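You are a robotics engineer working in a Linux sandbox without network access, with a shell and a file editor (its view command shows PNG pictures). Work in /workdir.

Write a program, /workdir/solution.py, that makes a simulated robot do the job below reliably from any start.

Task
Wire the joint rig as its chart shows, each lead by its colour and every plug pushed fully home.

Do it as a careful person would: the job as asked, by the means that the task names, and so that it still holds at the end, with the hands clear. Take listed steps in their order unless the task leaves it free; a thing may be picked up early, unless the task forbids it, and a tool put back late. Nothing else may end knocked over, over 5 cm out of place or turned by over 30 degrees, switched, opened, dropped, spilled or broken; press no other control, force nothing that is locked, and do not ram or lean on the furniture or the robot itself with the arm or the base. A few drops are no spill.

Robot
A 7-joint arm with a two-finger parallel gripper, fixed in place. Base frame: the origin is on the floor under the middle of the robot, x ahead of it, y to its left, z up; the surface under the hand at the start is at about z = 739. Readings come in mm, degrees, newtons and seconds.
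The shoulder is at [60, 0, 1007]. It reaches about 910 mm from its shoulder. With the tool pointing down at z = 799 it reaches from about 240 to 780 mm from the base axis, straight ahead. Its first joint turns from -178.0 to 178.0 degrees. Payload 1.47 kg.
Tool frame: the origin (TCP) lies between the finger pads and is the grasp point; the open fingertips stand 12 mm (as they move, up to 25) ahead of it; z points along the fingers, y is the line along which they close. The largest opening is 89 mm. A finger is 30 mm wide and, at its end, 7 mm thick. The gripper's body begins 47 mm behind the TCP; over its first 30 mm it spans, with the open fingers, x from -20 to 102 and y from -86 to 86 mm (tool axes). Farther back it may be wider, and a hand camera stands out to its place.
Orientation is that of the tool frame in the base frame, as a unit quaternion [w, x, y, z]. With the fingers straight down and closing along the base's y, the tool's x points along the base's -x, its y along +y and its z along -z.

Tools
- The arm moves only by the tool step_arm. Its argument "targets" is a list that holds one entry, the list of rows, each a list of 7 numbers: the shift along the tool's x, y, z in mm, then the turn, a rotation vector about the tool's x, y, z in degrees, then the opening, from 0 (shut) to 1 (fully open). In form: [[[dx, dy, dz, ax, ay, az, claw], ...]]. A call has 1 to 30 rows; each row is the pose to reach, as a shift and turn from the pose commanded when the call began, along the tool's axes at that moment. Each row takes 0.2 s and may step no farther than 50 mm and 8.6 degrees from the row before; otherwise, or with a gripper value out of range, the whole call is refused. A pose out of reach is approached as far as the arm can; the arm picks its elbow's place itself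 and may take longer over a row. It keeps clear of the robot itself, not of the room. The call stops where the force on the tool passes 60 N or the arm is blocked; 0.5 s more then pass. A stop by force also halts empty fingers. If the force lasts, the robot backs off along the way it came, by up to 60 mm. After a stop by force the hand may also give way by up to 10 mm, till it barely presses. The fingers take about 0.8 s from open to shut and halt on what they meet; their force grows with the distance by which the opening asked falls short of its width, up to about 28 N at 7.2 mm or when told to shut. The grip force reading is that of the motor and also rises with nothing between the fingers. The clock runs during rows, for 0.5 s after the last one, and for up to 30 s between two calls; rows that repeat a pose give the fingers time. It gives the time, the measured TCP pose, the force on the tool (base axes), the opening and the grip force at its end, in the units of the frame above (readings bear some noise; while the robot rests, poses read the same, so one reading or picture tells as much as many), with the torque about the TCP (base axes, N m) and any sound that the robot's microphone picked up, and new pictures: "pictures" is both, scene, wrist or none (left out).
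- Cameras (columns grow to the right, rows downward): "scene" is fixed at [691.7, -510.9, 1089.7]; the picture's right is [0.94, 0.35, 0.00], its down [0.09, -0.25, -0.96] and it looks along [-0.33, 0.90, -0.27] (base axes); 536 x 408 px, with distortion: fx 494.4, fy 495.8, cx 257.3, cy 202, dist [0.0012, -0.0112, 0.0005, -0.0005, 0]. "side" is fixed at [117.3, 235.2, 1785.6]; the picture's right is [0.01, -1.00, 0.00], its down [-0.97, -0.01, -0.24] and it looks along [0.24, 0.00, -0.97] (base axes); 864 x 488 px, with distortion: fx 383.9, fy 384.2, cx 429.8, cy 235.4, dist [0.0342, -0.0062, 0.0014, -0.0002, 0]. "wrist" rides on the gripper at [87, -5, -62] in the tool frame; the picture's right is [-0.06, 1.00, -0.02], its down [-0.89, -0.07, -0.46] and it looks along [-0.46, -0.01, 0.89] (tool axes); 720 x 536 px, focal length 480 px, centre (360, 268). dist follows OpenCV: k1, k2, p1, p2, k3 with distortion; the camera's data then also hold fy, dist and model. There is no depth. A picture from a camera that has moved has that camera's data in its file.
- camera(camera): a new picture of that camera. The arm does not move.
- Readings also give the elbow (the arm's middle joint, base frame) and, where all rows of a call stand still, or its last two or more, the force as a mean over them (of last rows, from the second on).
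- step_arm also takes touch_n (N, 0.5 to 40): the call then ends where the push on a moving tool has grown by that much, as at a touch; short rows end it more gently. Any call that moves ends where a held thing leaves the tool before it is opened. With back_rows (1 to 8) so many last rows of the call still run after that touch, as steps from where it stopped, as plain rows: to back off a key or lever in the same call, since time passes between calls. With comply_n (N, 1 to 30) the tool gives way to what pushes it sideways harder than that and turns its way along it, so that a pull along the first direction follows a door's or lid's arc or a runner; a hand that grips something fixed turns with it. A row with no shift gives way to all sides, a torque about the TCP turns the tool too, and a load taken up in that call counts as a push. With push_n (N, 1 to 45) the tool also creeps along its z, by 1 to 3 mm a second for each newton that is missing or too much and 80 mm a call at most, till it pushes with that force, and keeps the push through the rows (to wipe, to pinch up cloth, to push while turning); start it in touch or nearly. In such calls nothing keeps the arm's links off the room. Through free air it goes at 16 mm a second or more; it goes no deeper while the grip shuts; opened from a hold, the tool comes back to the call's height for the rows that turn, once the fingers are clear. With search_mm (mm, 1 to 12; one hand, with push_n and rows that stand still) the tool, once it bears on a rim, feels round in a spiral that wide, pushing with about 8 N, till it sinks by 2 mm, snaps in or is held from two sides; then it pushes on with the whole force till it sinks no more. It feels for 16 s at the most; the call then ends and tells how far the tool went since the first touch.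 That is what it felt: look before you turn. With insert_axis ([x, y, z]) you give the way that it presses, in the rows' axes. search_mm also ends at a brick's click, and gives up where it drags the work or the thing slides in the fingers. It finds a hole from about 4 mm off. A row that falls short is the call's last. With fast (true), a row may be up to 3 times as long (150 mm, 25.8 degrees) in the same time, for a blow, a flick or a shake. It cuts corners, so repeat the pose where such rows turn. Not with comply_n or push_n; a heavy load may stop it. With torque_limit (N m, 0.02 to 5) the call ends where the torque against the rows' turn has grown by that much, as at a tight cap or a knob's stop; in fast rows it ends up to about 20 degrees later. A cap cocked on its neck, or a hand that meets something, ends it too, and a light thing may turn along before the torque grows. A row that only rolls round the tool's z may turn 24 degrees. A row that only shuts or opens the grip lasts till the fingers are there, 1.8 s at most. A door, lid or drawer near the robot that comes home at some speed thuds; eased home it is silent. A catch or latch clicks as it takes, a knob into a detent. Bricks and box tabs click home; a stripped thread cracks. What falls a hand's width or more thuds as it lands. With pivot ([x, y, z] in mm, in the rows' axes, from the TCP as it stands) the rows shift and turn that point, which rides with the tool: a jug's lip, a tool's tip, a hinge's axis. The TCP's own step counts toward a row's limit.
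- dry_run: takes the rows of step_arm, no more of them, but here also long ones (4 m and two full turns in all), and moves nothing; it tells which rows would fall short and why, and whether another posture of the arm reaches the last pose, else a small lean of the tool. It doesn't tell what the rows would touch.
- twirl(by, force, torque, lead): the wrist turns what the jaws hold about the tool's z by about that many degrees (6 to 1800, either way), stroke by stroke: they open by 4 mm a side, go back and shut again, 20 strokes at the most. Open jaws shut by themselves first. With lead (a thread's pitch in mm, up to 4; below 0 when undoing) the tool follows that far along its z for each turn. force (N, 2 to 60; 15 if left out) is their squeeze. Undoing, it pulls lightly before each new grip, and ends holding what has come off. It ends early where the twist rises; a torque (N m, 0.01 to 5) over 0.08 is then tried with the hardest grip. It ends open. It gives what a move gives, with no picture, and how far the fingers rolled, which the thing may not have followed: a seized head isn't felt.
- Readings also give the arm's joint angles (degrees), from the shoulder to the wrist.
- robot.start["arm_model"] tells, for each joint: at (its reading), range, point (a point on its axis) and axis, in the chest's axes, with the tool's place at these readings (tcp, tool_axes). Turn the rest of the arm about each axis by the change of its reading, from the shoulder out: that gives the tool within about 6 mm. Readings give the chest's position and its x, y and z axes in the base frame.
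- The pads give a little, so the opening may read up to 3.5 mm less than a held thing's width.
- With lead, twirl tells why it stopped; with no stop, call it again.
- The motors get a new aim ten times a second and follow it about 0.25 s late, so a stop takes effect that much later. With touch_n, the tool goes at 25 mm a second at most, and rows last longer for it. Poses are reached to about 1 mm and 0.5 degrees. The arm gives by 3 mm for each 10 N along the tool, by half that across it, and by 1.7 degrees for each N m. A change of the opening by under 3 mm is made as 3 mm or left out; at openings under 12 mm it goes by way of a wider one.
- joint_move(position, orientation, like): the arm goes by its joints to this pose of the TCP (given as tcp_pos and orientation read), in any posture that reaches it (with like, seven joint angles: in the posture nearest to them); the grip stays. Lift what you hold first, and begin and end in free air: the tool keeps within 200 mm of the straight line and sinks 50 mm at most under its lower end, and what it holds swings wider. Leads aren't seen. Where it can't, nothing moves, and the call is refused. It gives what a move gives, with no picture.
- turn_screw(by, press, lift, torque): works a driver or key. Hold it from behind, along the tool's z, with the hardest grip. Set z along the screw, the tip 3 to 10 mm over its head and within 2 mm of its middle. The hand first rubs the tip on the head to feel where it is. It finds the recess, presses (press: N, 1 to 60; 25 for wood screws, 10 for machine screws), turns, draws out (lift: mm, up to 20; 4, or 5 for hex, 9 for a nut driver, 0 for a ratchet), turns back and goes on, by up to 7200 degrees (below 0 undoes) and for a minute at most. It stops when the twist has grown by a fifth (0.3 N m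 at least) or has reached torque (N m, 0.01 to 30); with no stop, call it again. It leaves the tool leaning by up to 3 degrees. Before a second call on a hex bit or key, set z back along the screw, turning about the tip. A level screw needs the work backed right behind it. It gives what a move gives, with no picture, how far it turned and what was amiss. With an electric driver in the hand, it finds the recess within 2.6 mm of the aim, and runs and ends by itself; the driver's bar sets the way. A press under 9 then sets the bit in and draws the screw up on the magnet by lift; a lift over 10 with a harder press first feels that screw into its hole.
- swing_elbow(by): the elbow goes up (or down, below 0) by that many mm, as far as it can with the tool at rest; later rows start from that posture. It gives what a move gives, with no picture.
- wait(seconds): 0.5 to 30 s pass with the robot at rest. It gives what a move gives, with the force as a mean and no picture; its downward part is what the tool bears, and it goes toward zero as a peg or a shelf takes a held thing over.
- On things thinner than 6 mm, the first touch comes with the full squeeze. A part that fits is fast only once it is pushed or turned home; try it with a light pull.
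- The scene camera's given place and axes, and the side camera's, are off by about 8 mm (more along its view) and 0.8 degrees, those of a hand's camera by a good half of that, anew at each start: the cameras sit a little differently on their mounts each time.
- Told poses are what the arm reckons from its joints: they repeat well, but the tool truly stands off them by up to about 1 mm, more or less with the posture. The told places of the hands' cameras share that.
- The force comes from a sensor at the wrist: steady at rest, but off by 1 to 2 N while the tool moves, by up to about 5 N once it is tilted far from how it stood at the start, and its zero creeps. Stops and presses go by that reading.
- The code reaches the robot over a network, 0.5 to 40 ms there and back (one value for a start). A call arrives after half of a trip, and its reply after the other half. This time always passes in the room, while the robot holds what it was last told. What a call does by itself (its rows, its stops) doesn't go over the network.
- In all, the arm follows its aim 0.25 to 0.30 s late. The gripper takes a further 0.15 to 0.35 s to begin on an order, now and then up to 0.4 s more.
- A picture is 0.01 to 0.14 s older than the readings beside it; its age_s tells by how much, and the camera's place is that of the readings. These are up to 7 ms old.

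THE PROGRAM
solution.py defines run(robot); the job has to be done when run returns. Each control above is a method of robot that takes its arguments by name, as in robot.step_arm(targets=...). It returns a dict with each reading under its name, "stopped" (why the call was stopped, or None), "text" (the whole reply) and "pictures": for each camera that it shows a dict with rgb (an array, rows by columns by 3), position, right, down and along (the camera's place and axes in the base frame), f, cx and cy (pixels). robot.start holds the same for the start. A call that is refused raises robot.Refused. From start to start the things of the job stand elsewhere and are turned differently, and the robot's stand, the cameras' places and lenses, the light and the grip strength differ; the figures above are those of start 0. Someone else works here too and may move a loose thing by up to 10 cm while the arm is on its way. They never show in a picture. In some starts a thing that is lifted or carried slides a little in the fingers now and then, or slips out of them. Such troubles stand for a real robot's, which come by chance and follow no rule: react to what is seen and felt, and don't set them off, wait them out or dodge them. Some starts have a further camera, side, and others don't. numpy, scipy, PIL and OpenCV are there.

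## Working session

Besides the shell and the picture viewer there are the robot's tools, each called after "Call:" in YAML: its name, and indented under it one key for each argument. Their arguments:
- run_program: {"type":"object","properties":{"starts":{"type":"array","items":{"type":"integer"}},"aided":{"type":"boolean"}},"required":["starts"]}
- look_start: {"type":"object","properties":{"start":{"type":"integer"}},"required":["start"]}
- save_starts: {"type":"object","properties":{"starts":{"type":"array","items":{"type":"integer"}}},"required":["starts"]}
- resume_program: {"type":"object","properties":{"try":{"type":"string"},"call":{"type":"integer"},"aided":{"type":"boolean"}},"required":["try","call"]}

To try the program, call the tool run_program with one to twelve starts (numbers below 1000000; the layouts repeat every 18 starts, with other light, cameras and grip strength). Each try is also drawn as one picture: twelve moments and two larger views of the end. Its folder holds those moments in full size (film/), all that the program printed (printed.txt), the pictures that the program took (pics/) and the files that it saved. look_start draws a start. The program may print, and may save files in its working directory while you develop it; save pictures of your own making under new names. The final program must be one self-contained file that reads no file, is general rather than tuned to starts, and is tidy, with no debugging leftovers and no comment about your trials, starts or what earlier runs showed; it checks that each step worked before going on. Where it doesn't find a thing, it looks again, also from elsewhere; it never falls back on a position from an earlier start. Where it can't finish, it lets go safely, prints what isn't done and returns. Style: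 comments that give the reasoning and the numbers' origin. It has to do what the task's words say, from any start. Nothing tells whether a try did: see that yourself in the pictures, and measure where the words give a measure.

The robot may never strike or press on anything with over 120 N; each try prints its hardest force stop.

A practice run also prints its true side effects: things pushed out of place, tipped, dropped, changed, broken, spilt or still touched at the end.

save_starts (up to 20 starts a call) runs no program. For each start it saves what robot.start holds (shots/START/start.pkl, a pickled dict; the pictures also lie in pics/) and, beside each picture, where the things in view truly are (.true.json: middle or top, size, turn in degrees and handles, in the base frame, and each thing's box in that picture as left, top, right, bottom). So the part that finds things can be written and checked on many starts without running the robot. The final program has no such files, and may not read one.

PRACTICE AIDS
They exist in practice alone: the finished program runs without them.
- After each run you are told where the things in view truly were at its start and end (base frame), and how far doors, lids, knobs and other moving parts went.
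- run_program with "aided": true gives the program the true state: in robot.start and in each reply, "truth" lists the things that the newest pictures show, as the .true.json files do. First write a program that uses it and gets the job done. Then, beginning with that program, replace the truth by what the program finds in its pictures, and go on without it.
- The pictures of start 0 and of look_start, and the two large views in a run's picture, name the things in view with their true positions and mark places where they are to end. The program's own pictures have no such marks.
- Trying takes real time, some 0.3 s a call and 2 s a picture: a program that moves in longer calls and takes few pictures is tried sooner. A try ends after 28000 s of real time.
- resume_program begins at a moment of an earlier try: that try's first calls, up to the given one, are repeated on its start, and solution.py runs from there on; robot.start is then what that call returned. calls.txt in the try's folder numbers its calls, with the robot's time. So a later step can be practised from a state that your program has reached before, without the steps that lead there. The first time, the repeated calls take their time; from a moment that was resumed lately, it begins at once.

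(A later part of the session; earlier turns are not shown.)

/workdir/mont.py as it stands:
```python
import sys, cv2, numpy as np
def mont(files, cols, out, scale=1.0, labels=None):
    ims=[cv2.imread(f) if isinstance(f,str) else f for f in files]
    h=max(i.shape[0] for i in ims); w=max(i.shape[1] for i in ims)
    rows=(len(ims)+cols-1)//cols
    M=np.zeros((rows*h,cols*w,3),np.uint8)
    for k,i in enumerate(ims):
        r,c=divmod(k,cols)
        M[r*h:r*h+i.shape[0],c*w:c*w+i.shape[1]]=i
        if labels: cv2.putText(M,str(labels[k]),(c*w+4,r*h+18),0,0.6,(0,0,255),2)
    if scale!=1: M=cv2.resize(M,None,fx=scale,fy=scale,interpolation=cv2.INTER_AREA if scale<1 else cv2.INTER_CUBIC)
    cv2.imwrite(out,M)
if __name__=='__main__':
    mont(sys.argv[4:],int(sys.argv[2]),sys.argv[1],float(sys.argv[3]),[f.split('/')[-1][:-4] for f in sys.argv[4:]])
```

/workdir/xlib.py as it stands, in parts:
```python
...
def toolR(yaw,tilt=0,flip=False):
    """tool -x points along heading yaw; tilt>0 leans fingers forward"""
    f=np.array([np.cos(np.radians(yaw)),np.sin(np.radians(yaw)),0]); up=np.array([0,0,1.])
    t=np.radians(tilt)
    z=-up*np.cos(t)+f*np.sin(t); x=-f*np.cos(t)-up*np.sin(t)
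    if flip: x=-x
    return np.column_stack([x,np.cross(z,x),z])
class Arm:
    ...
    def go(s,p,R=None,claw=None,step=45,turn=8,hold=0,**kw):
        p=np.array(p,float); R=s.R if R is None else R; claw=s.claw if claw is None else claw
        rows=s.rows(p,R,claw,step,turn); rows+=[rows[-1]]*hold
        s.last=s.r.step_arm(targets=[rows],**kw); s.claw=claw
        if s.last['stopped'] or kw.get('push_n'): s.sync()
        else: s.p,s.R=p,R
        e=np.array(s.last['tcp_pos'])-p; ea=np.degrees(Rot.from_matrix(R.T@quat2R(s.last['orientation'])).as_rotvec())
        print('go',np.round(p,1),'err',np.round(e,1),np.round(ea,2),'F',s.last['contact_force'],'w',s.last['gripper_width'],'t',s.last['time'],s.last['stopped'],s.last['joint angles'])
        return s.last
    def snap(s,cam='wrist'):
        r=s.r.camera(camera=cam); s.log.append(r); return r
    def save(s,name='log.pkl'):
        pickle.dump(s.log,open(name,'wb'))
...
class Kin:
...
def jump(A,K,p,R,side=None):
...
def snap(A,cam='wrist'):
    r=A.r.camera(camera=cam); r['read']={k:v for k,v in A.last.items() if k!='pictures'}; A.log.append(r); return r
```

View /workdir/v/a.png

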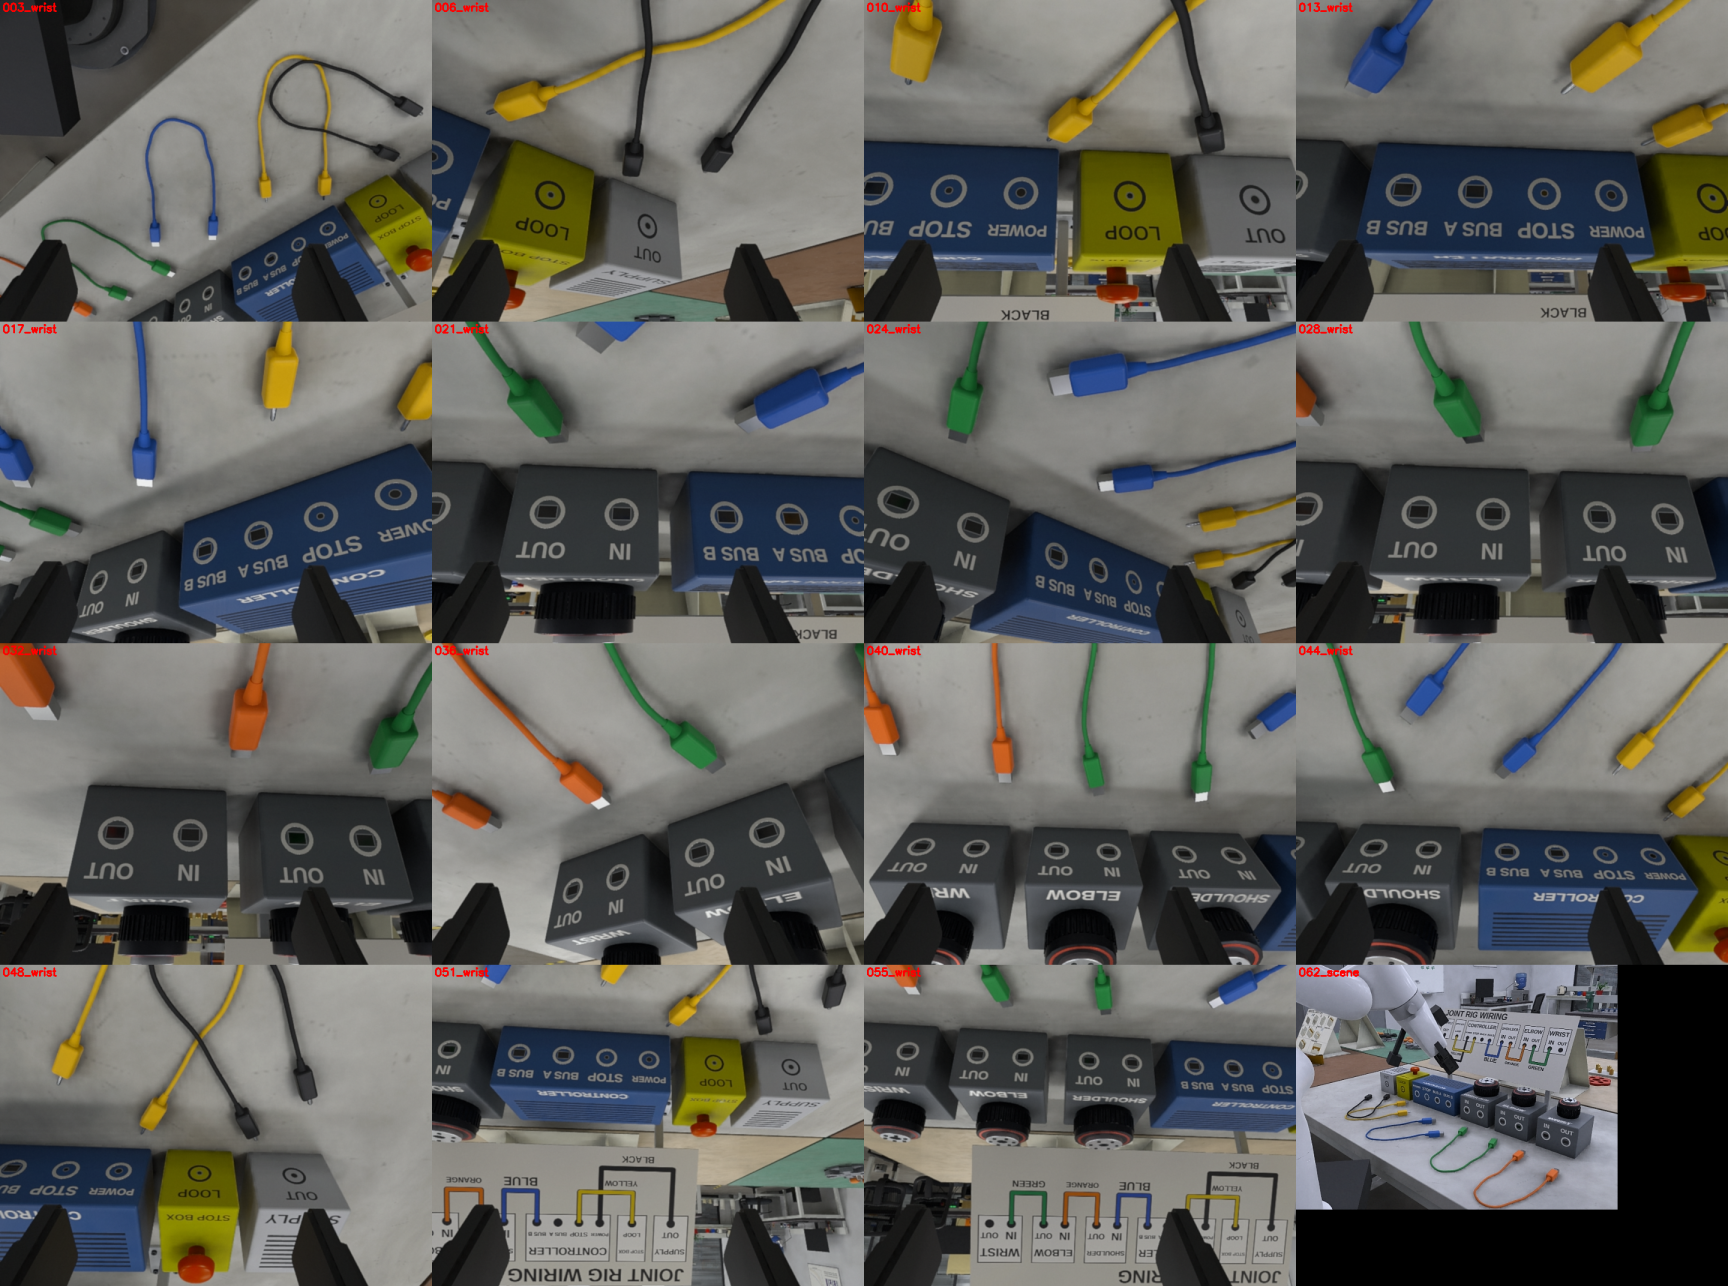

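```bash
cd /workdir && cat > m1.py <<'E'
import pickle, numpy as np, cv2
from scipy.spatial.transform import Rotation as Rot
from scipy.optimize import least_squares
from scipy.ndimage import map_coordinates
class View:
    def __init__(s,p,fix=np.zeros(6)):
        s.rgb=p['rgb']; s.f=p['f']; s.c=np.array([p['cx'],p['cy']]); s.p0=np.array(p['position'],float)
        s.R0=Rot.from_matrix(np.column_stack([p['right'],p['down'],p['along']])).as_matrix(); s.mount(fix)
        s.grey=cv2.cvtColor(s.rgb,cv2.COLOR_RGB2GRAY).astype(np.float32)
    def mount(s,fix):
        s.p=s.p0+s.R0@fix[:3]; s.R=s.R0@Rot.from_rotvec(np.radians(fix[3:6])).as_matrix()
        s.k=1+fix[6] if len(fix)>6 else 1; s.k1=fix[7] if len(fix)>7 else 0
    def px(s,X):
        c=(X-s.p)@s.R; x=c[...,:2]/c[...,2:]; x=x*(1+s.k1*(x**2).sum(-1,keepdims=True)); return s.c+s.f*s.k*x
    def ray(s,uv):
        uv=np.asarray(uv,float); x=(uv-s.c)/s.f
        d=np.concatenate([x,np.ones(x.shape[:-1]+(1,))],-1)@s.R.T; return d/np.linalg.norm(d,axis=-1,keepdims=True)
    def hit(s,uv,P,n):
        d=s.ray(uv); return s.p+d*(((P-s.p)@n)/(d@n))[...,None]
    def sample(s,X,img=None):
        uv=s.px(X).astype(np.float32); return cv2.remap(s.grey if img is None else img,uv[...,0],uv[...,1],cv2.INTER_LINEAR)
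def rings(v):
    g=np.log(cv2.GaussianBlur(v.grey,(0,0),0.7)+10); d=g-cv2.GaussianBlur(g,(0,0),8); out=[]
    for sign in (1,-1):
        cs,h=cv2.findContours((sign*d>0.08).astype(np.uint8),cv2.RETR_CCOMP,cv2.CHAIN_APPROX_NONE)
        for c,(_,_,kid,par) in zip(cs,h[0]):
            if par>=0 or kid<0 or len(c)<40: continue
            (x,y),(a,b),t=cv2.fitEllipse(c); t=np.radians(t)
            q=(c[:,0]-[x,y])@np.array([[np.cos(t),-np.sin(t)],[np.sin(t),np.cos(t)]])/[a/2,b/2]
            err=np.std(np.hypot(*q.T))*min(a,b)/2
            if err<0.5: out.append((x,y,a,b,sign,c[:,0]))
    return out
up=np.array([0,0,1.])
def refine(v,P,n,sign,R=10.5):
    e=np.cross(n,up); ang=np.linspace(0,2*np.pi,48,endpoint=False); rr=np.arange(7.2,15,0.1)
    for it in range(3):
        D=np.cos(ang)[:,None]*e+np.sin(ang)[:,None]*up
        S=v.sample(P+D[:,None]*rr[None,:,None])*sign
        G=np.gradient(cv2.GaussianBlur(S,(0,0),sigmaX=3,sigmaY=0.01),axis=1)
        ri=rr[G.argmax(1)]; ro=rr[G.argmin(1)]; rm=(ri+ro)/2
        A=np.c_[np.ones(48),np.cos(ang),np.sin(ang)]; w=np.ones(48)
        for k in range(5):
            x=np.linalg.lstsq(A*w[:,None],rm*w,rcond=None)[0]; r=rm-A@x; w=1/(1+(r/0.2)**2)
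        P=P+x[1]*e+x[2]*up
    return P,np.median(ri),np.median(ro),np.median(abs(r))
if __name__=='__main__':
    L=pickle.load(open('runs/005_start2/log.pkl','rb'))+pickle.load(open('runs/003_start2/log.pkl','rb'))
    V=[View(r['pictures']['wrist']) for r in L if 'wrist' in r['pictures']]
    yaw=41.5
    n=np.array([np.cos(np.radians(yaw)),np.sin(np.radians(yaw)),0]); e=np.array([n[1],-n[0],0])
    O=np.array([409,477,735.]); obs=[]; pts=[]
    for i,v in enumerate(V):
        for x,y,a,b,sg,c in rings(v):
            P=v.hit([x,y],O,n); C=v.hit(c,O,n); r=np.linalg.norm(C-P,axis=1)
            if 10<r.mean()<14:
                P,ri,ro,er=refine(v,P,n,sg)
                k=[j for j,Q in enumerate(pts) if np.linalg.norm(Q-P)<18]
                if not k: pts.append(P); k=[len(pts)-1]
                obs.append((i,k[0],v.px(P),sg))
    pts=np.array(pts); print(len(pts),len(obs))
    for nf in (8,6):
        def f(x):
            for v in V: v.mount(x[:nf])
            X=x[nf:].reshape(-1,3)
            return np.r_[np.concatenate([V[i].px(X[k])-uv for i,k,uv,_ in obs]),x[:3]/5,x[3:6]/.5]
        r=least_squares(f,np.r_[np.zeros(nf),pts.ravel()],loss='soft_l1'); f(r.x)
        sd=np.sqrt(np.diag(np.linalg.inv(r.jac.T@r.jac)))*np.std(r.fun)
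        print(np.round(r.x[:nf],3),np.round(sd[:nf],3),np.std(r.fun))
    X=r.x[6:].reshape(-1,3)
    res=r.fun[:-6].reshape(-1,2)
    for i in range(len(V)):
        m=[j for j,o in enumerate(obs) if o[0]==i]
        if m: print(i,len(m),np.round(res[m].mean(0),2),np.round(res[m].std(0),2))
    c=X.mean(0); e=np.linalg.svd((X-c)[:,:2])[2][0]; e=np.r_[e*np.sign(e[0]),0]; n=np.cross(up,e)
    print(c,np.degrees(np.arctan2(n[1],n[0])))
    for k in np.argsort(X@e):
        rs=np.array([refine(V[i],X[k],n,sg)[1:] for i,kk,uv,sg in obs if kk==k])
        print(np.round([(X[k]-c)@e,(X[k]-c)@n,X[k][2]],2),np.round(np.median(rs,0),2),len(rs))
    pickle.dump((r.x[:6],X[np.argsort(X@e)],c,e,n),open('cal2.pkl','wb'))
E
python3 m1.py
```

```text
16 111
[ 4.910e-01  6.700e-01 -5.929e+00 -6.230e-01  5.940e-01  4.830e-01
 -1.000e-03 -1.000e-03] [0.153 0.165 0.223 0.018 0.015 0.013 0.001 0.001] 0.34016842154917/workdir/m1.py:67: RuntimeWarning: invalid value encountered in sqrt
  sd=np.sqrt(np.diag(np.linalg.inv(r.jac.T@r.jac)))*np.std(r.fun)
Traceback (most recent call last):
  File "/workdir/m1.py", line 67, in <module>
    sd=np.sqrt(np.diag(np.linalg.inv(r.jac.T@r.jac)))*np.std(r.fun)
                       ~~~~~~~~~~~~~^^^^^^^^^^^^^^^
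numpy.linalg.LinAlgError: Singular matrix
```

```bash
cd /workdir && sed -i 's/if 10<r.mean()<14:/if 10<r.mean()<14 and abs(P[2]-768)<12:/' m1.py && python3 m1.py
```

```text
13 94
[ 5.740e-01  8.060e-01 -6.193e+00 -6.220e-01  5.810e-01  4.900e-01
  0.000e+00 -2.000e-03] [0.17  0.195 0.285 0.02  0.018 0.015 0.001 0.001] 0.35297163179088686
[ 0.581  0.753 -6.269 -0.627  0.579  0.491] [0.169 0.185 0.102 0.02  0.018 0.015] 0.355789099063447
1 2 [ 0.45 -0.03] [0.01 0.02]
2 4 [-0.59 -0.42] [0.3  0.17]
3 5 [0.   0.19] [0.12 0.22]
4 6 [ 0.18 -0.19] [0.16 0.13]
5 4 [ 0.12 -0.24] [0.07 0.09]
6 6 [0.33 0.33] [0.22 0.35]
7 4 [-0.01 -0.21] [0.24 0.24]
8 4 [0.13 0.47] [0.21 0.26]
9 4 [ 0.01 -0.04] [0.07 0.1 ]
10 3 [0.22 0.11] [0.11 0.07]
11 4 [0.37 0.15] [0.12 0.02]
12 4 [ 0.61 -0.12] [0.09 0.09]
13 7 [-0.48 -0.13] [0.21 0.12]
14 8 [-0.25 -0.03] [0.14 0.26]
15 4 [0.05 0.2 ] [0.18 0.12]
16 4 [ 0.23 -0.13] [0.13 0.09]
17 4 [ 0.31 -0.26] [0.05 0.1 ]
18 2 [-0.28  0.14] [0.15 0.08]
19 2 [-0.19 -0.29] [0.16 0.07]
20 3 [-0.24  0.12] [0.19 0.1 ]
21 3 [-0.12  0.37] [0.11 0.15]
22 3 [-0.15  0.5 ] [0.15 0.05]
23 2 [-0.13 -0.25] [0.01 0.15]
24 2 [-0.27 -0.18] [0.01 0.14]
[423.13515511 448.38908502 774.1662121 ] 41.34120863295864
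[-386.16   -1.6   774.87] [ 9.65 12.2   0.03] 6
[-286.1    -2.16  775.25] [ 9.65 12.15  0.03] 6
[-204.21   -1.75  775.02] [ 9.15 12.75  0.03] 8
[-152.2    -1.77  775.04] [ 9.1  12.8   0.04] 11
[-100.12   -1.72  774.94] [ 9.2  12.72  0.03] 12
[-48.02  -1.76 774.92] [ 9.1  12.8   0.05] 9
[ 12.13  23.02 763.71] [10.6  14.4   0.03] 1
[ 32.02  -1.99 775.13] [ 9.2  12.7   0.05] 9
[ 86.02  -2.2  775.22] [ 9.17 12.7   0.05] 8
[166.97  -1.96 775.06] [ 9.25 12.7   0.04] 7
[221.1   -1.84 774.95] [ 9.2  12.7   0.04] 7
[302.17  -2.12 775.11] [ 9.2  12.7   0.04] 6
[356.41  -2.15 774.95] [ 9.2  12.77  0.05] 4/workdir/m1.py:67: RuntimeWarning: invalid value encountered in sqrt
  sd=np.sqrt(np.diag(np.linalg.inv(r.jac.T@r.jac)))*np.std(r.fun)
```

```bash
cd /workdir && cat > m2.py <<'E'
from m1 import *
fix,X,c,e,n=pickle.load(open('cal2.pkl','rb'))
X=np.delete(X,6,0)
L=pickle.load(open('runs/005_start2/log.pkl','rb'))+pickle.load(open('runs/003_start2/log.pkl','rb'))
V=[View(r['pictures']['wrist'],fix) for r in L if 'wrist' in r['pictures']]
O=X[0]+n*np.mean((X-X[0])@n); O[2]=735
def rect(v,O,a,b,ra,rb,s):
    A,B=np.meshgrid(np.arange(*ra,1/s),np.arange(*rb,1/s)[::-1])
    im=v.sample(O+A[...,None]*a+B[...,None]*b,v.rgb)[...,::-1].copy()
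    im=np.clip(im*1.4,0,255).astype(np.uint8)
    st=50 if s<3 else 10
    for u in range(int(np.ceil(ra[0]/st)*st),ra[1],st):
        x=int((u-ra[0])*s); cv2.line(im,(x,0),(x,8),(0,0,255)); cv2.putText(im,str(u),(x-8,20),0,0.35,(0,0,255))
    for u in range(int(np.ceil(rb[0]/10)*10),rb[1],10):
        y=int((rb[1]-u)*s); cv2.line(im,(0,y),(8,y),(0,0,255)); cv2.putText(im,str(u),(10,y+3),0,0.35,(0,0,255))
    return im
if __name__=='__main__':
    from mont import mont
    mont([rect(V[i],O,e,up,(-70,800),(-10,100),2) for i in (12,13,11,10)]+[rect(V[i],O+up*85,e,n,(-70,800),(-20,130),2) for i in (13,14)],1,'v/a.png')
E
python3 m2.py
```

```text
(no output)
```

View /workdir/v/a.png

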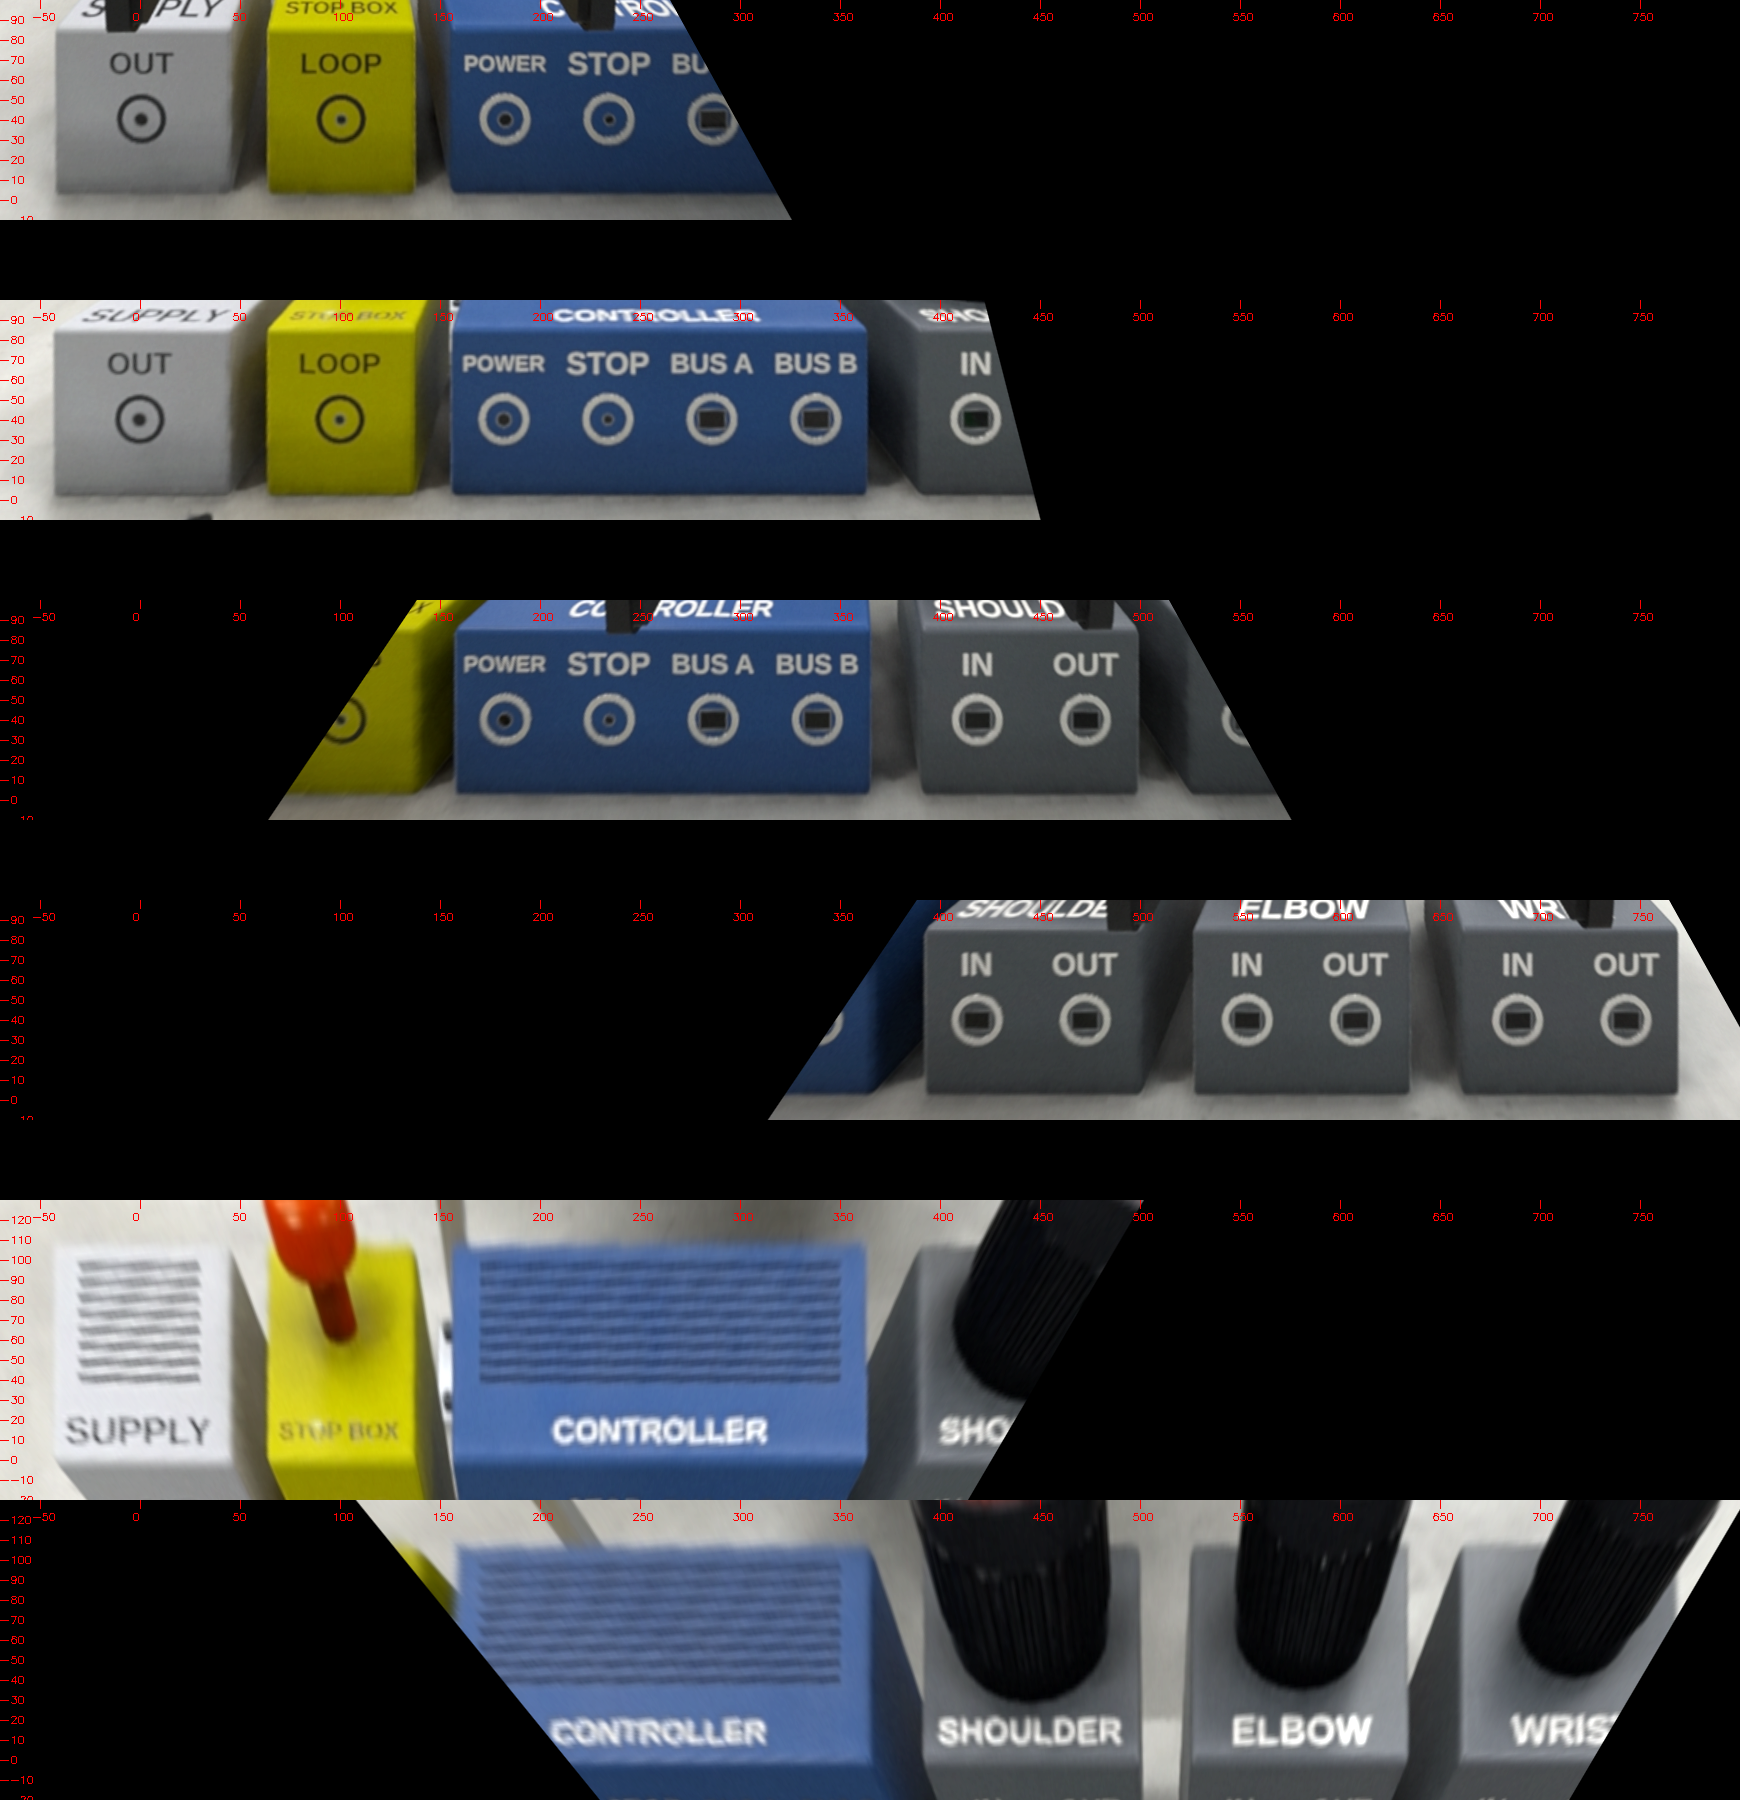

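```bash
cd /workdir && python3 -c "
from m2 import *
print(repr(O),repr(e),repr(n),repr(fix),np.round((X-O)@e,1))"
cat xlib.py > solution.py; cat >> solution.py <<'E'
def run(robot):
    import time
    A=Arm(robot); K=Kin(robot.start); yaw=41.34
    n=np.array([np.cos(np.radians(yaw)),np.sin(np.radians(yaw)),0]); e=np.array([n[1],-n[0],0]); up=np.array([0,0,1.])
    O=np.array([423.135,448.389,735.])-386.16*e-1.92*n
    jump(A,K,np.array([330,-170,1000.]),toolR(-8,0))
    A.go(A.p,claw=0.18,hold=7); snap(A,'scene')
    A.go(A.p,toolR(83,0),hold=2); snap(A,'scene');snap(A)
    A.go(A.p,claw=0.35,hold=7); snap(A,'scene');snap(A)
    A.go(A.p,claw=0.0,hold=7); snap(A,'scene');snap(A)
    A.go(A.p,claw=1,hold=7); snap(A,'scene');snap(A)
    P=O+e*520-n*130
    jump(A,K,P+up*150,toolR(yaw+20,0))
    for c in (0,0.18,0.3,0.45):
        A.go(P+up*60,claw=c,hold=5) if c else A.go(P+up*150,claw=c,hold=7)
        A.go(P+up*32,hold=2)
        r=A.go(P+up*15,step=0.6,touch_n=2); print(r['text'])
    A.go(P+up*100)
    A.save()
E
```

```text
array([166.61801218, 737.04858776, 735.        ]) array([ 0.66054183, -0.75078925,  0.        ]) array([ 0.75078925,  0.66054183, -0.        ]) array([ 0.58074952,  0.75256667, -6.26859942, -0.62682179,  0.57941467,
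        0.49068007]) [ -0.  100.1 182.  234.  286.  338.1 418.2 472.2 553.1 607.3 688.3 742.6]
```

Call:
run_program:
  starts: [2]
  aided: true

```text
start 2: the program ran to its end; ended at 52 s after 29 calls; force stops 0; side effects: none; picture: runs/006_start2/film.png
truly, at the start (base frame, mm): black lead middle [99.0, 564.0, 741.0]; black plug middle [100.0, 680.0, 743.0], turned -23.0 degrees; black plug middle [170.0, 675.0, 743.0], turned -17.0 degrees; yellow lead middle [118.0, 526.0, 738.0]; yellow plug middle [234.0, 594.0, 743.0], turned -78.0 degrees; yellow plug middle [242.0, 503.0, 743.0], turned -78.0 degrees; blue lead middle [209.0, 370.0, 738.0]; blue plug middle [321.0, 426.0, 743.0], turned -89.0 degrees; blue plug middle [338.0, 331.0, 743.0], turned -89.0 degrees; orange lead middle [468.0, 69.0, 738.0]; orange plug middle [540.0, 187.0, 743.0], turned -47.0 degrees; orange plug middle [589.0, 95.0, 743.0], turned -48.0 degrees; green lead middle [377.0, 211.0, 738.0]; green plug middle [420.0, 343.0, 743.0], turned -34.0 degrees; green plug middle [490.0, 260.0, 743.0], turned -32.0 degrees
truly, at the end (base frame, mm): black lead middle [99.0, 564.0, 741.0]; black plug middle [100.0, 680.0, 743.0], turned -23.0 degrees; black plug middle [170.0, 675.0, 743.0], turned -17.0 degrees; yellow lead middle [118.0, 526.0, 738.0]; yellow plug middle [234.0, 594.0, 743.0], turned -78.0 degrees; yellow plug middle [242.0, 503.0, 743.0], turned -78.0 degrees; blue lead middle [209.0, 370.0, 738.0]; blue plug middle [321.0, 426.0, 743.0], turned -89.0 degrees; blue plug middle [338.0, 331.0, 743.0], turned -89.0 degrees; orange lead middle [468.0, 69.0, 738.0]; orange plug middle [540.0, 187.0, 743.0], turned -47.0 degrees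; orange plug middle [589.0, 95.0, 743.0], turned -48.0 degrees; green lead middle [377.0, 211.0, 738.0]; green plug middle [420.0, 343.0, 743.0], turned -34.0 degrees; green plug middle [490.0, 260.0, 743.0], turned -32.0 degrees
commanded pose now lies on the row's line, as far along as the tool got
go [412.5 260.8 795. ] err [ 0.1 -0.3  0. ] [0. 0. 0.] F [0.1, 0.2, 0.0] w 26.9 t 40.0 None [35.9, 11.2, 0.6, 135.2, -0.3, 33.5, 155.4]
go [412.5 260.8 767. ] err [-0.1  0.3  0.1] [0. 0. 0.] F [-0.2, 0.3, -0.3] w 26.9 t 41.2 None [36.0, 15.4, 0.5, 135.5, -0.4, 29.1, 155.5]
go [412.5 260.8 750. ] err [0.2 0.1 9.6] [0. 0. 0.] F [-0.1, 0.4, -0.1] w 26.9 t 44.6 stopped in row 14: the force on the tool changed by as much as was asked; the commanded pose now lies on the row's line, as far along as the tool got [36.0, 16.6, 0.5, 135.5, -0.4, 27.9, 155.5]
time: 44.6
tcp_pos: [412.7, 260.9, 759.6]
orientation: [0.0, -0.511, 0.86, -0.001]
contact_force: [-0.1, 0.4, -0.1]
wrist_torque: [-0.08, -0.01, 0.0]
gripper_width: 26.9
grasp_force: 0.1
joint angles: [36.0, 16.6, 0.5, 135.5, -0.4, 27.9, 155.5]
elbow: [168.0, 79.0, 1273.1]
joints allow a turn about the tool's z of: [60.0, -360.0]
chest position: [-0.0, -0.1, 1006.9]
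chest axes: [[1.0, 0.0, 0.0], [0.0, 1.0, 0.0], [0.0, 0.0, 1.0]]
stopped in row 14: the force on the tool changed by as much as was asked; the commanded pose now lies on the row's line, as far along as the tool got
go [412.5 260.8 795. ] err [-0.1 -0.8  0. ] [0. 0. 0.] F [-0.2, 0.1, 0.0] w 40.2 t 46.4 None [36.0, 11.1, 0.4, 135.4, -0.3, 33.5, 155.3]
go [412.5 260.8 767. ] err [-0.3 -0.3  0. ] [0. 0. 0.] F [0.0, 0.1, -0.2] w 40.2 t 47.5 None [36.1, 15.4, 0.3, 135.6, -0.4, 29.0, 155.4]
go [412.5 260.8 750. ] err [-0.7 -0.5  8.8] [-0.1  -0.06  0.  ] F [-0.1, 0.3, -0.1] w 40.2 t 51.3 stopped in row 16: the force on the tool changed by as much as was asked; the commanded pose now lies on the row's line, as far along as the tool got [36.1, 16.6, 0.3, 135.7, -0.3, 27.7, 155.4]
time: 51.3
tcp_pos: [411.8, 260.3, 758.8]
orientation: [0.0, -0.511, 0.86, 0.0]
contact_force: [-0.1, 0.3, -0.1]
wrist_torque: [-0.05, 0.0, 0.0]
gripper_width: 40.2
grasp_force: 0.0
joint angles: [36.1, 16.6, 0.3, 135.7, -0.3, 27.7, 155.4]
elbow: [168.0, 79.0, 1272.9]
joints allow a turn about the tool's z of: [60.0, -360.0]
chest position: [-0.0, -0.1, 1006.9]
chest axes: [[1.0, 0.0, 0.0], [0.0, 1.0, 0.0], [0.0, 0.0, 1.0]]
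stopped in row 16: the force on the tool changed by as much as was asked; the commanded pose now lies on the row's line, as far along as the tool got
go [412.5 260.8 835. ] err [ 0.2 -0.2 -0.2] [ 0.1   0.06 -0.  ] F [-0.1, -0.1, -0.4] w 40.2 t 52.3 None [36.2, 5.9, 0.3, 133.9, -0.2, 40.1, 155.2]
```

```bash
cd /workdir && grep -E "^(go|jump|ref)" runs/006_start2/printed.txt | cut -c1-150; python3 -c "
from mont import *
import glob
fs=sorted(glob.glob('runs/006_start2/pics/*scene.png'))[1:]
mont([np.clip(255*(cv2.imread(f)/255)**0.6,0,255).astype(np.uint8)[:350,100:480] for f in fs],3,'v/a.png',1.6)
"
```

```text
jump [ 330. -170. 1000.] like [-32. -31.   0. 140.  -0.  71. 156.] 0.0 got [-32.9, -31.1, 0.4, 140.0, 0.5, 71.0, 155.0] err [ 0.1 -0.4  0.4] [-0.24 -0
go [ 330.1 -170.4 1000.4] err [0.1 0.1 0. ] [ 0.12 -0.01  0.47] F [0.0, 0.0, -0.1] w 16.8 t 8.8 None [-33.0, -31.1, 0.5, 140.0, 0.6, 71.0, 155.5]
go [ 330.1 -170.4 1000.4] err [-0.2  0.2 -0.3] [-0.15  0.17  0.29] F [0.0, 0.1, 0.1] w 16.8 t 12.2 None [-15.2, -32.0, -14.0, 139.9, -8.0, 71.7, 72.7]
go [ 330.1 -170.4 1000.4] err [-0.2  0.2 -0.3] [-0.15  0.17  0.29] F [0.1, 0.4, 0.2] w 30.8 t 15.0 None [-15.2, -32.0, -14.0, 139.9, -8.0, 71.7, 72.7]
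go [ 330.1 -170.4 1000.4] err [-0.2  0.2 -0.3] [-0.15  0.17  0.29] F [0.0, 0.0, 0.1] w 0.0 t 17.8 None [-15.2, -32.0, -14.0, 139.9, -8.0, 71.7, 72.7]
go [ 330.1 -170.4 1000.4] err [-0.2  0.2 -0.3] [-0.15  0.17  0.29] F [-0.1, 0.3, 0.2] w 88.9 t 21.0 None [-15.2, -32.0, -14.0, 139.9, -8.0, 71.7, 72.7
jump [412.5 260.8 885. ] like [ 37.   0.  -0. 131.  -0.  49. 155.] 0.0 got [30.8, 0.3, 5.8, 131.0, -0.2, 48.7, 155.3] err [0.  0.2 0. ] [ 0.1   0.06 -
go [412.5 260.8 885. ] err [-0.1  0.2 -0.1] [0. 0. 0.] F [0.1, 0.3, -0.2] w 0.0 t 26.8 None [30.8, 0.3, 5.8, 131.1, -0.2, 48.6, 155.3]
go [412.5 260.8 767. ] err [-0.3 -0.2  0.1] [0. 0. 0.] F [-0.1, 0.5, -0.2] w 0.0 t 28.4 None [35.7, 15.3, 0.8, 135.6, -0.6, 29.0, 155.6]
go [412.5 260.8 750. ] err [-0.5 -0.3  9.2] [0. 0. 0.] F [-0.1, 0.2, 0.2] w 0.0 t 32.0 stopped in row 16: the force on the tool changed by as much as 
go [412.5 260.8 795. ] err [ 0.8  0.4 -0.1] [0. 0. 0.] F [0.1, 0.3, -0.2] w 16.0 t 33.8 None [35.8, 11.3, 0.7, 135.0, -0.4, 33.6, 155.4]
go [412.5 260.8 767. ] err [0.3 0.  0.1] [0. 0. 0.] F [-0.1, 0.1, -0.1] w 16.0 t 34.9 None [35.8, 15.4, 0.6, 135.5, -0.5, 29.1, 155.5]
go [412.5 260.8 750. ] err [0.3 0.1 9.8] [0. 0. 0.] F [-0.3, 0.1, 0.1] w 16.0 t 38.3 stopped in row 14: the force on the tool changed by as much as wa
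go [412.5 260.8 795. ] err [ 0.1 -0.3  0. ] [0. 0. 0.] F [0.1, 0.2, 0.0] w 26.9 t 40.0 None [35.9, 11.2, 0.6, 135.2, -0.3, 33.5, 155.4]
go [412.5 260.8 767. ] err [-0.1  0.3  0.1] [0. 0. 0.] F [-0.2, 0.3, -0.3] w 26.9 t 41.2 None [36.0, 15.4, 0.5, 135.5, -0.4, 29.1, 155.5]
go [412.5 260.8 750. ] err [0.2 0.1 9.6] [0. 0. 0.] F [-0.1, 0.4, -0.1] w 26.9 t 44.6 stopped in row 14: the force on the tool changed by as much as w
go [412.5 260.8 795. ] err [-0.1 -0.8  0. ] [0. 0. 0.] F [-0.2, 0.1, 0.0] w 40.2 t 46.4 None [36.0, 11.1, 0.4, 135.4, -0.3, 33.5, 155.3]
go [412.5 260.8 767. ] err [-0.3 -0.3  0. ] [0. 0. 0.] F [0.0, 0.1, -0.2] w 40.2 t 47.5 None [36.1, 15.4, 0.3, 135.6, -0.4, 29.0, 155.4]
go [412.5 260.8 750. ] err [-0.7 -0.5  8.8] [-0.1  -0.06  0.  ] F [-0.1, 0.3, -0.1] w 40.2 t 51.3 stopped in row 16: the force on the tool changed by 
go [412.5 260.8 835. ] err [ 0.2 -0.2 -0.2] [ 0.1   0.06 -0.  ] F [-0.1, -0.1, -0.4] w 40.2 t 52.3 None [36.2, 5.9, 0.3, 133.9, -0.2, 40.1, 155.2]
```

View /workdir/v/a.png

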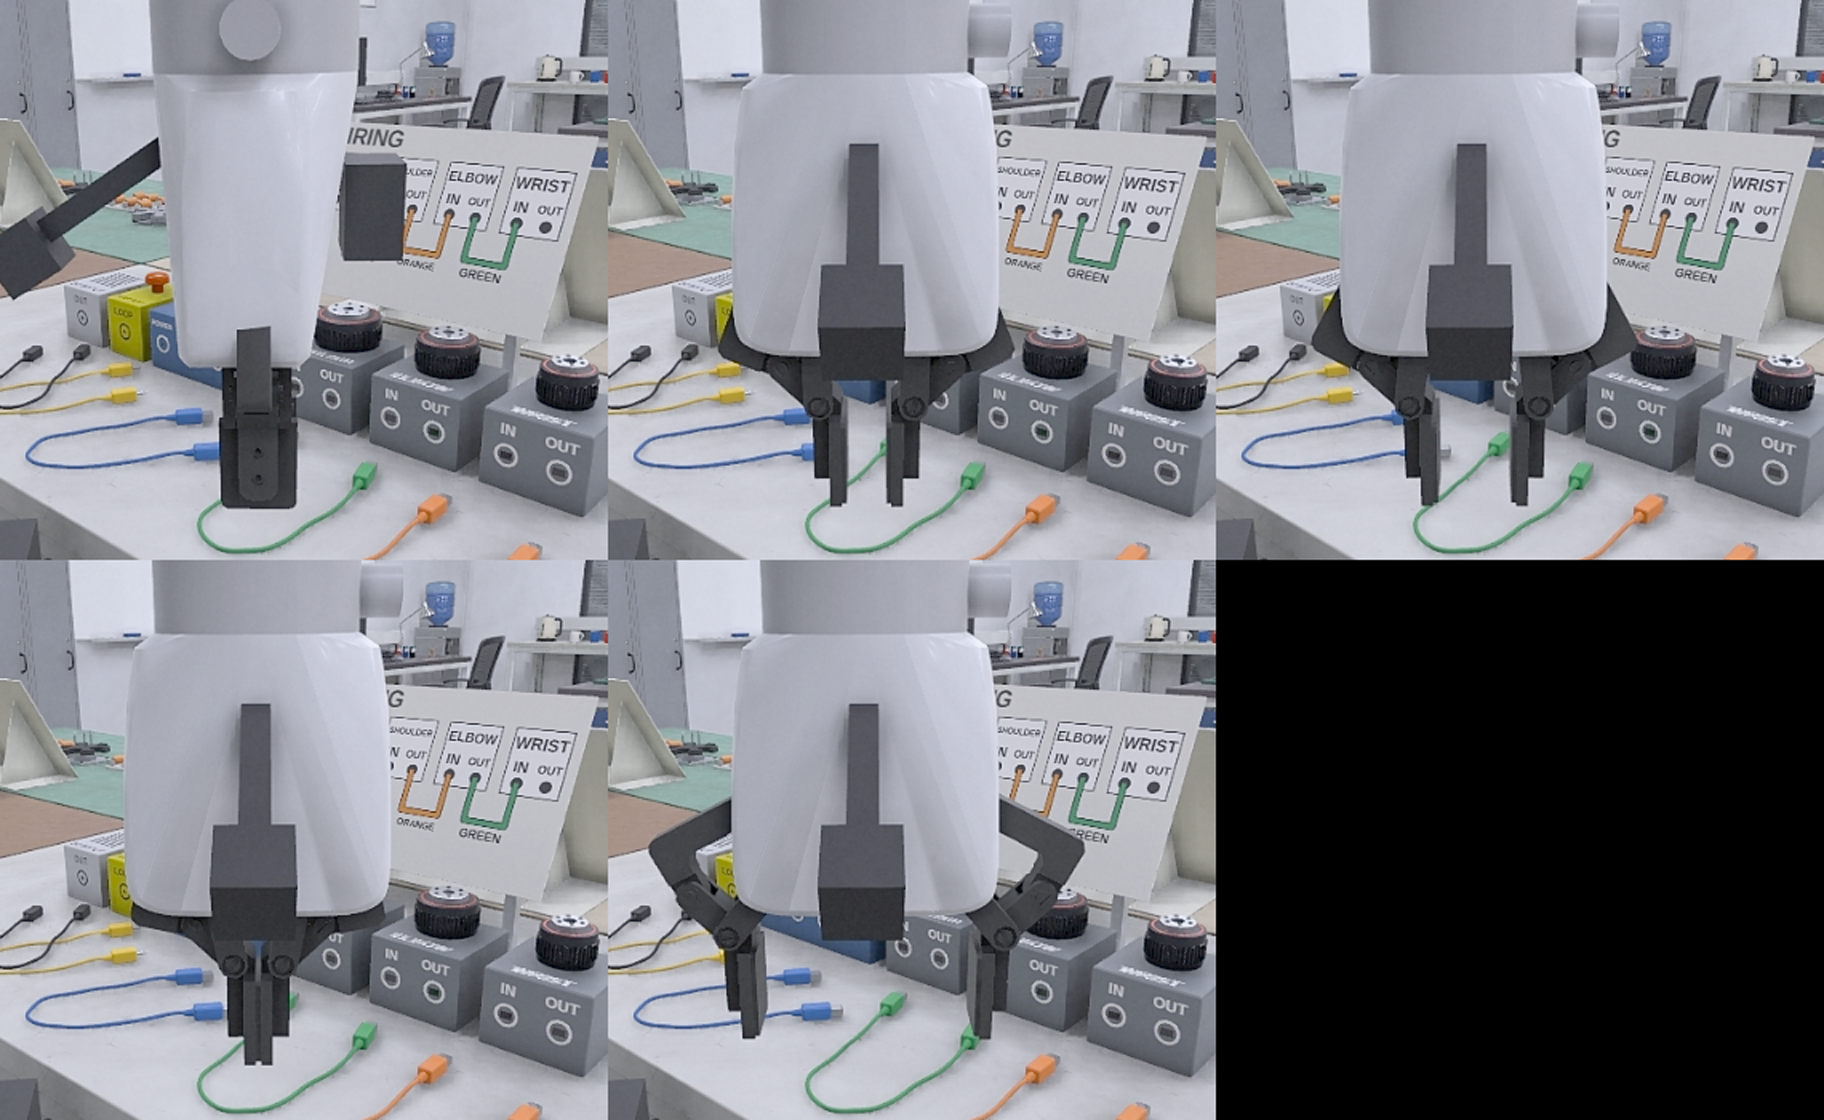

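```bash
cd /workdir && sed -i "s/,s.last\['stopped'\],s.last\['joint angles'\])/,(s.last['stopped'] or '')[:150])/" xlib.py; cat >> xlib.py <<'E'
yaw=41.34
n=np.array([np.cos(np.radians(yaw)),np.sin(np.radians(yaw)),0]); e=np.array([n[1],-n[0],0]); up=np.array([0,0,1.])
O=np.array([166.618,737.049,735.]); U=[0,100.1,182,234,286,338.1,418.2,472.2,553.1,607.3,688.3,742.6]
def hd(a): return np.array([np.cos(np.radians(a)),np.sin(np.radians(a)),0])
def plug(r,col,P):
    t=min([t for t in r['truth'] if t['name']==col+' plug'],key=lambda t:np.linalg.norm(t['centre']-P),default=None)
    if t is None: print('   no truth'); return None,None
    c=np.array(t['centre']); print('   truth',col,np.round([(c-O)@e,(c-O)@n,c[2]-735],1),t['yaw']+90,t['tilt'],t['foot_top_z'])
    return c,(t['yaw']+90-yaw+90)%180-90+yaw
def pick(A,K,col,P,side,tilt=10,fwd=22):
    c,h=plug(A.r.start,col,np.array(P)); L={'black':42,'yellow':46}.get(col,45)
    front=c+hd(h)*(32-L/2); T=front-hd(h)*fwd; T[2]=735+24.5*np.cos(np.radians(tilt))+15*np.sin(np.radians(tilt))+0.7
    jump(A,K,T+up*100,toolR(h,tilt),side)
    A.go(T+up*40,toolR(h,tilt),claw=0.3,hold=5); snap(A)
    A.go(T,step=8,hold=2); snap(A)
    A.go(T,claw=0); print(A.last['grasp_force']); plug(snap(A),col,T)
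    A.go(T+up*32,step=10); plug(snap(A),col,T)
    return T[2]-743
E
cat xlib.py > solution.py; cat >> solution.py <<'E'
def run(robot):
    import time
    A=Arm(robot); K=Kin(robot.start)
    for col,P,k,side in [('green',[490,260,743],10,1),('yellow',[242,503,743],3,-1)]:
        dz=pick(A,K,col,P,side)
        H=O+e*U[k]+up*(40+dz)-n*22
        A.go(H-n*35,toolR(yaw,10),step=15,turn=4,hold=2); plug(snap(A),col,H)
        A.go(H-n*17,step=5,hold=2); plug(snap(A),col,H)
        r=A.go(A.p,hold=3,push_n=25,search_mm=4,insert_axis=[*map(float,A.R.T@n)]); print(r['text']); print('rel',np.round([(A.p-H)@a for a in (e,n,up)],1)); plug(snap(A),col,H)
        A.go(A.p,claw=0.3); plug(snap(A),col,H)
        A.go(A.p+up*60,step=10); plug(snap(A),col,H)
        A.go(A.p+up*60-n*50)
    A.save()
E
```

```text
(no output)
```

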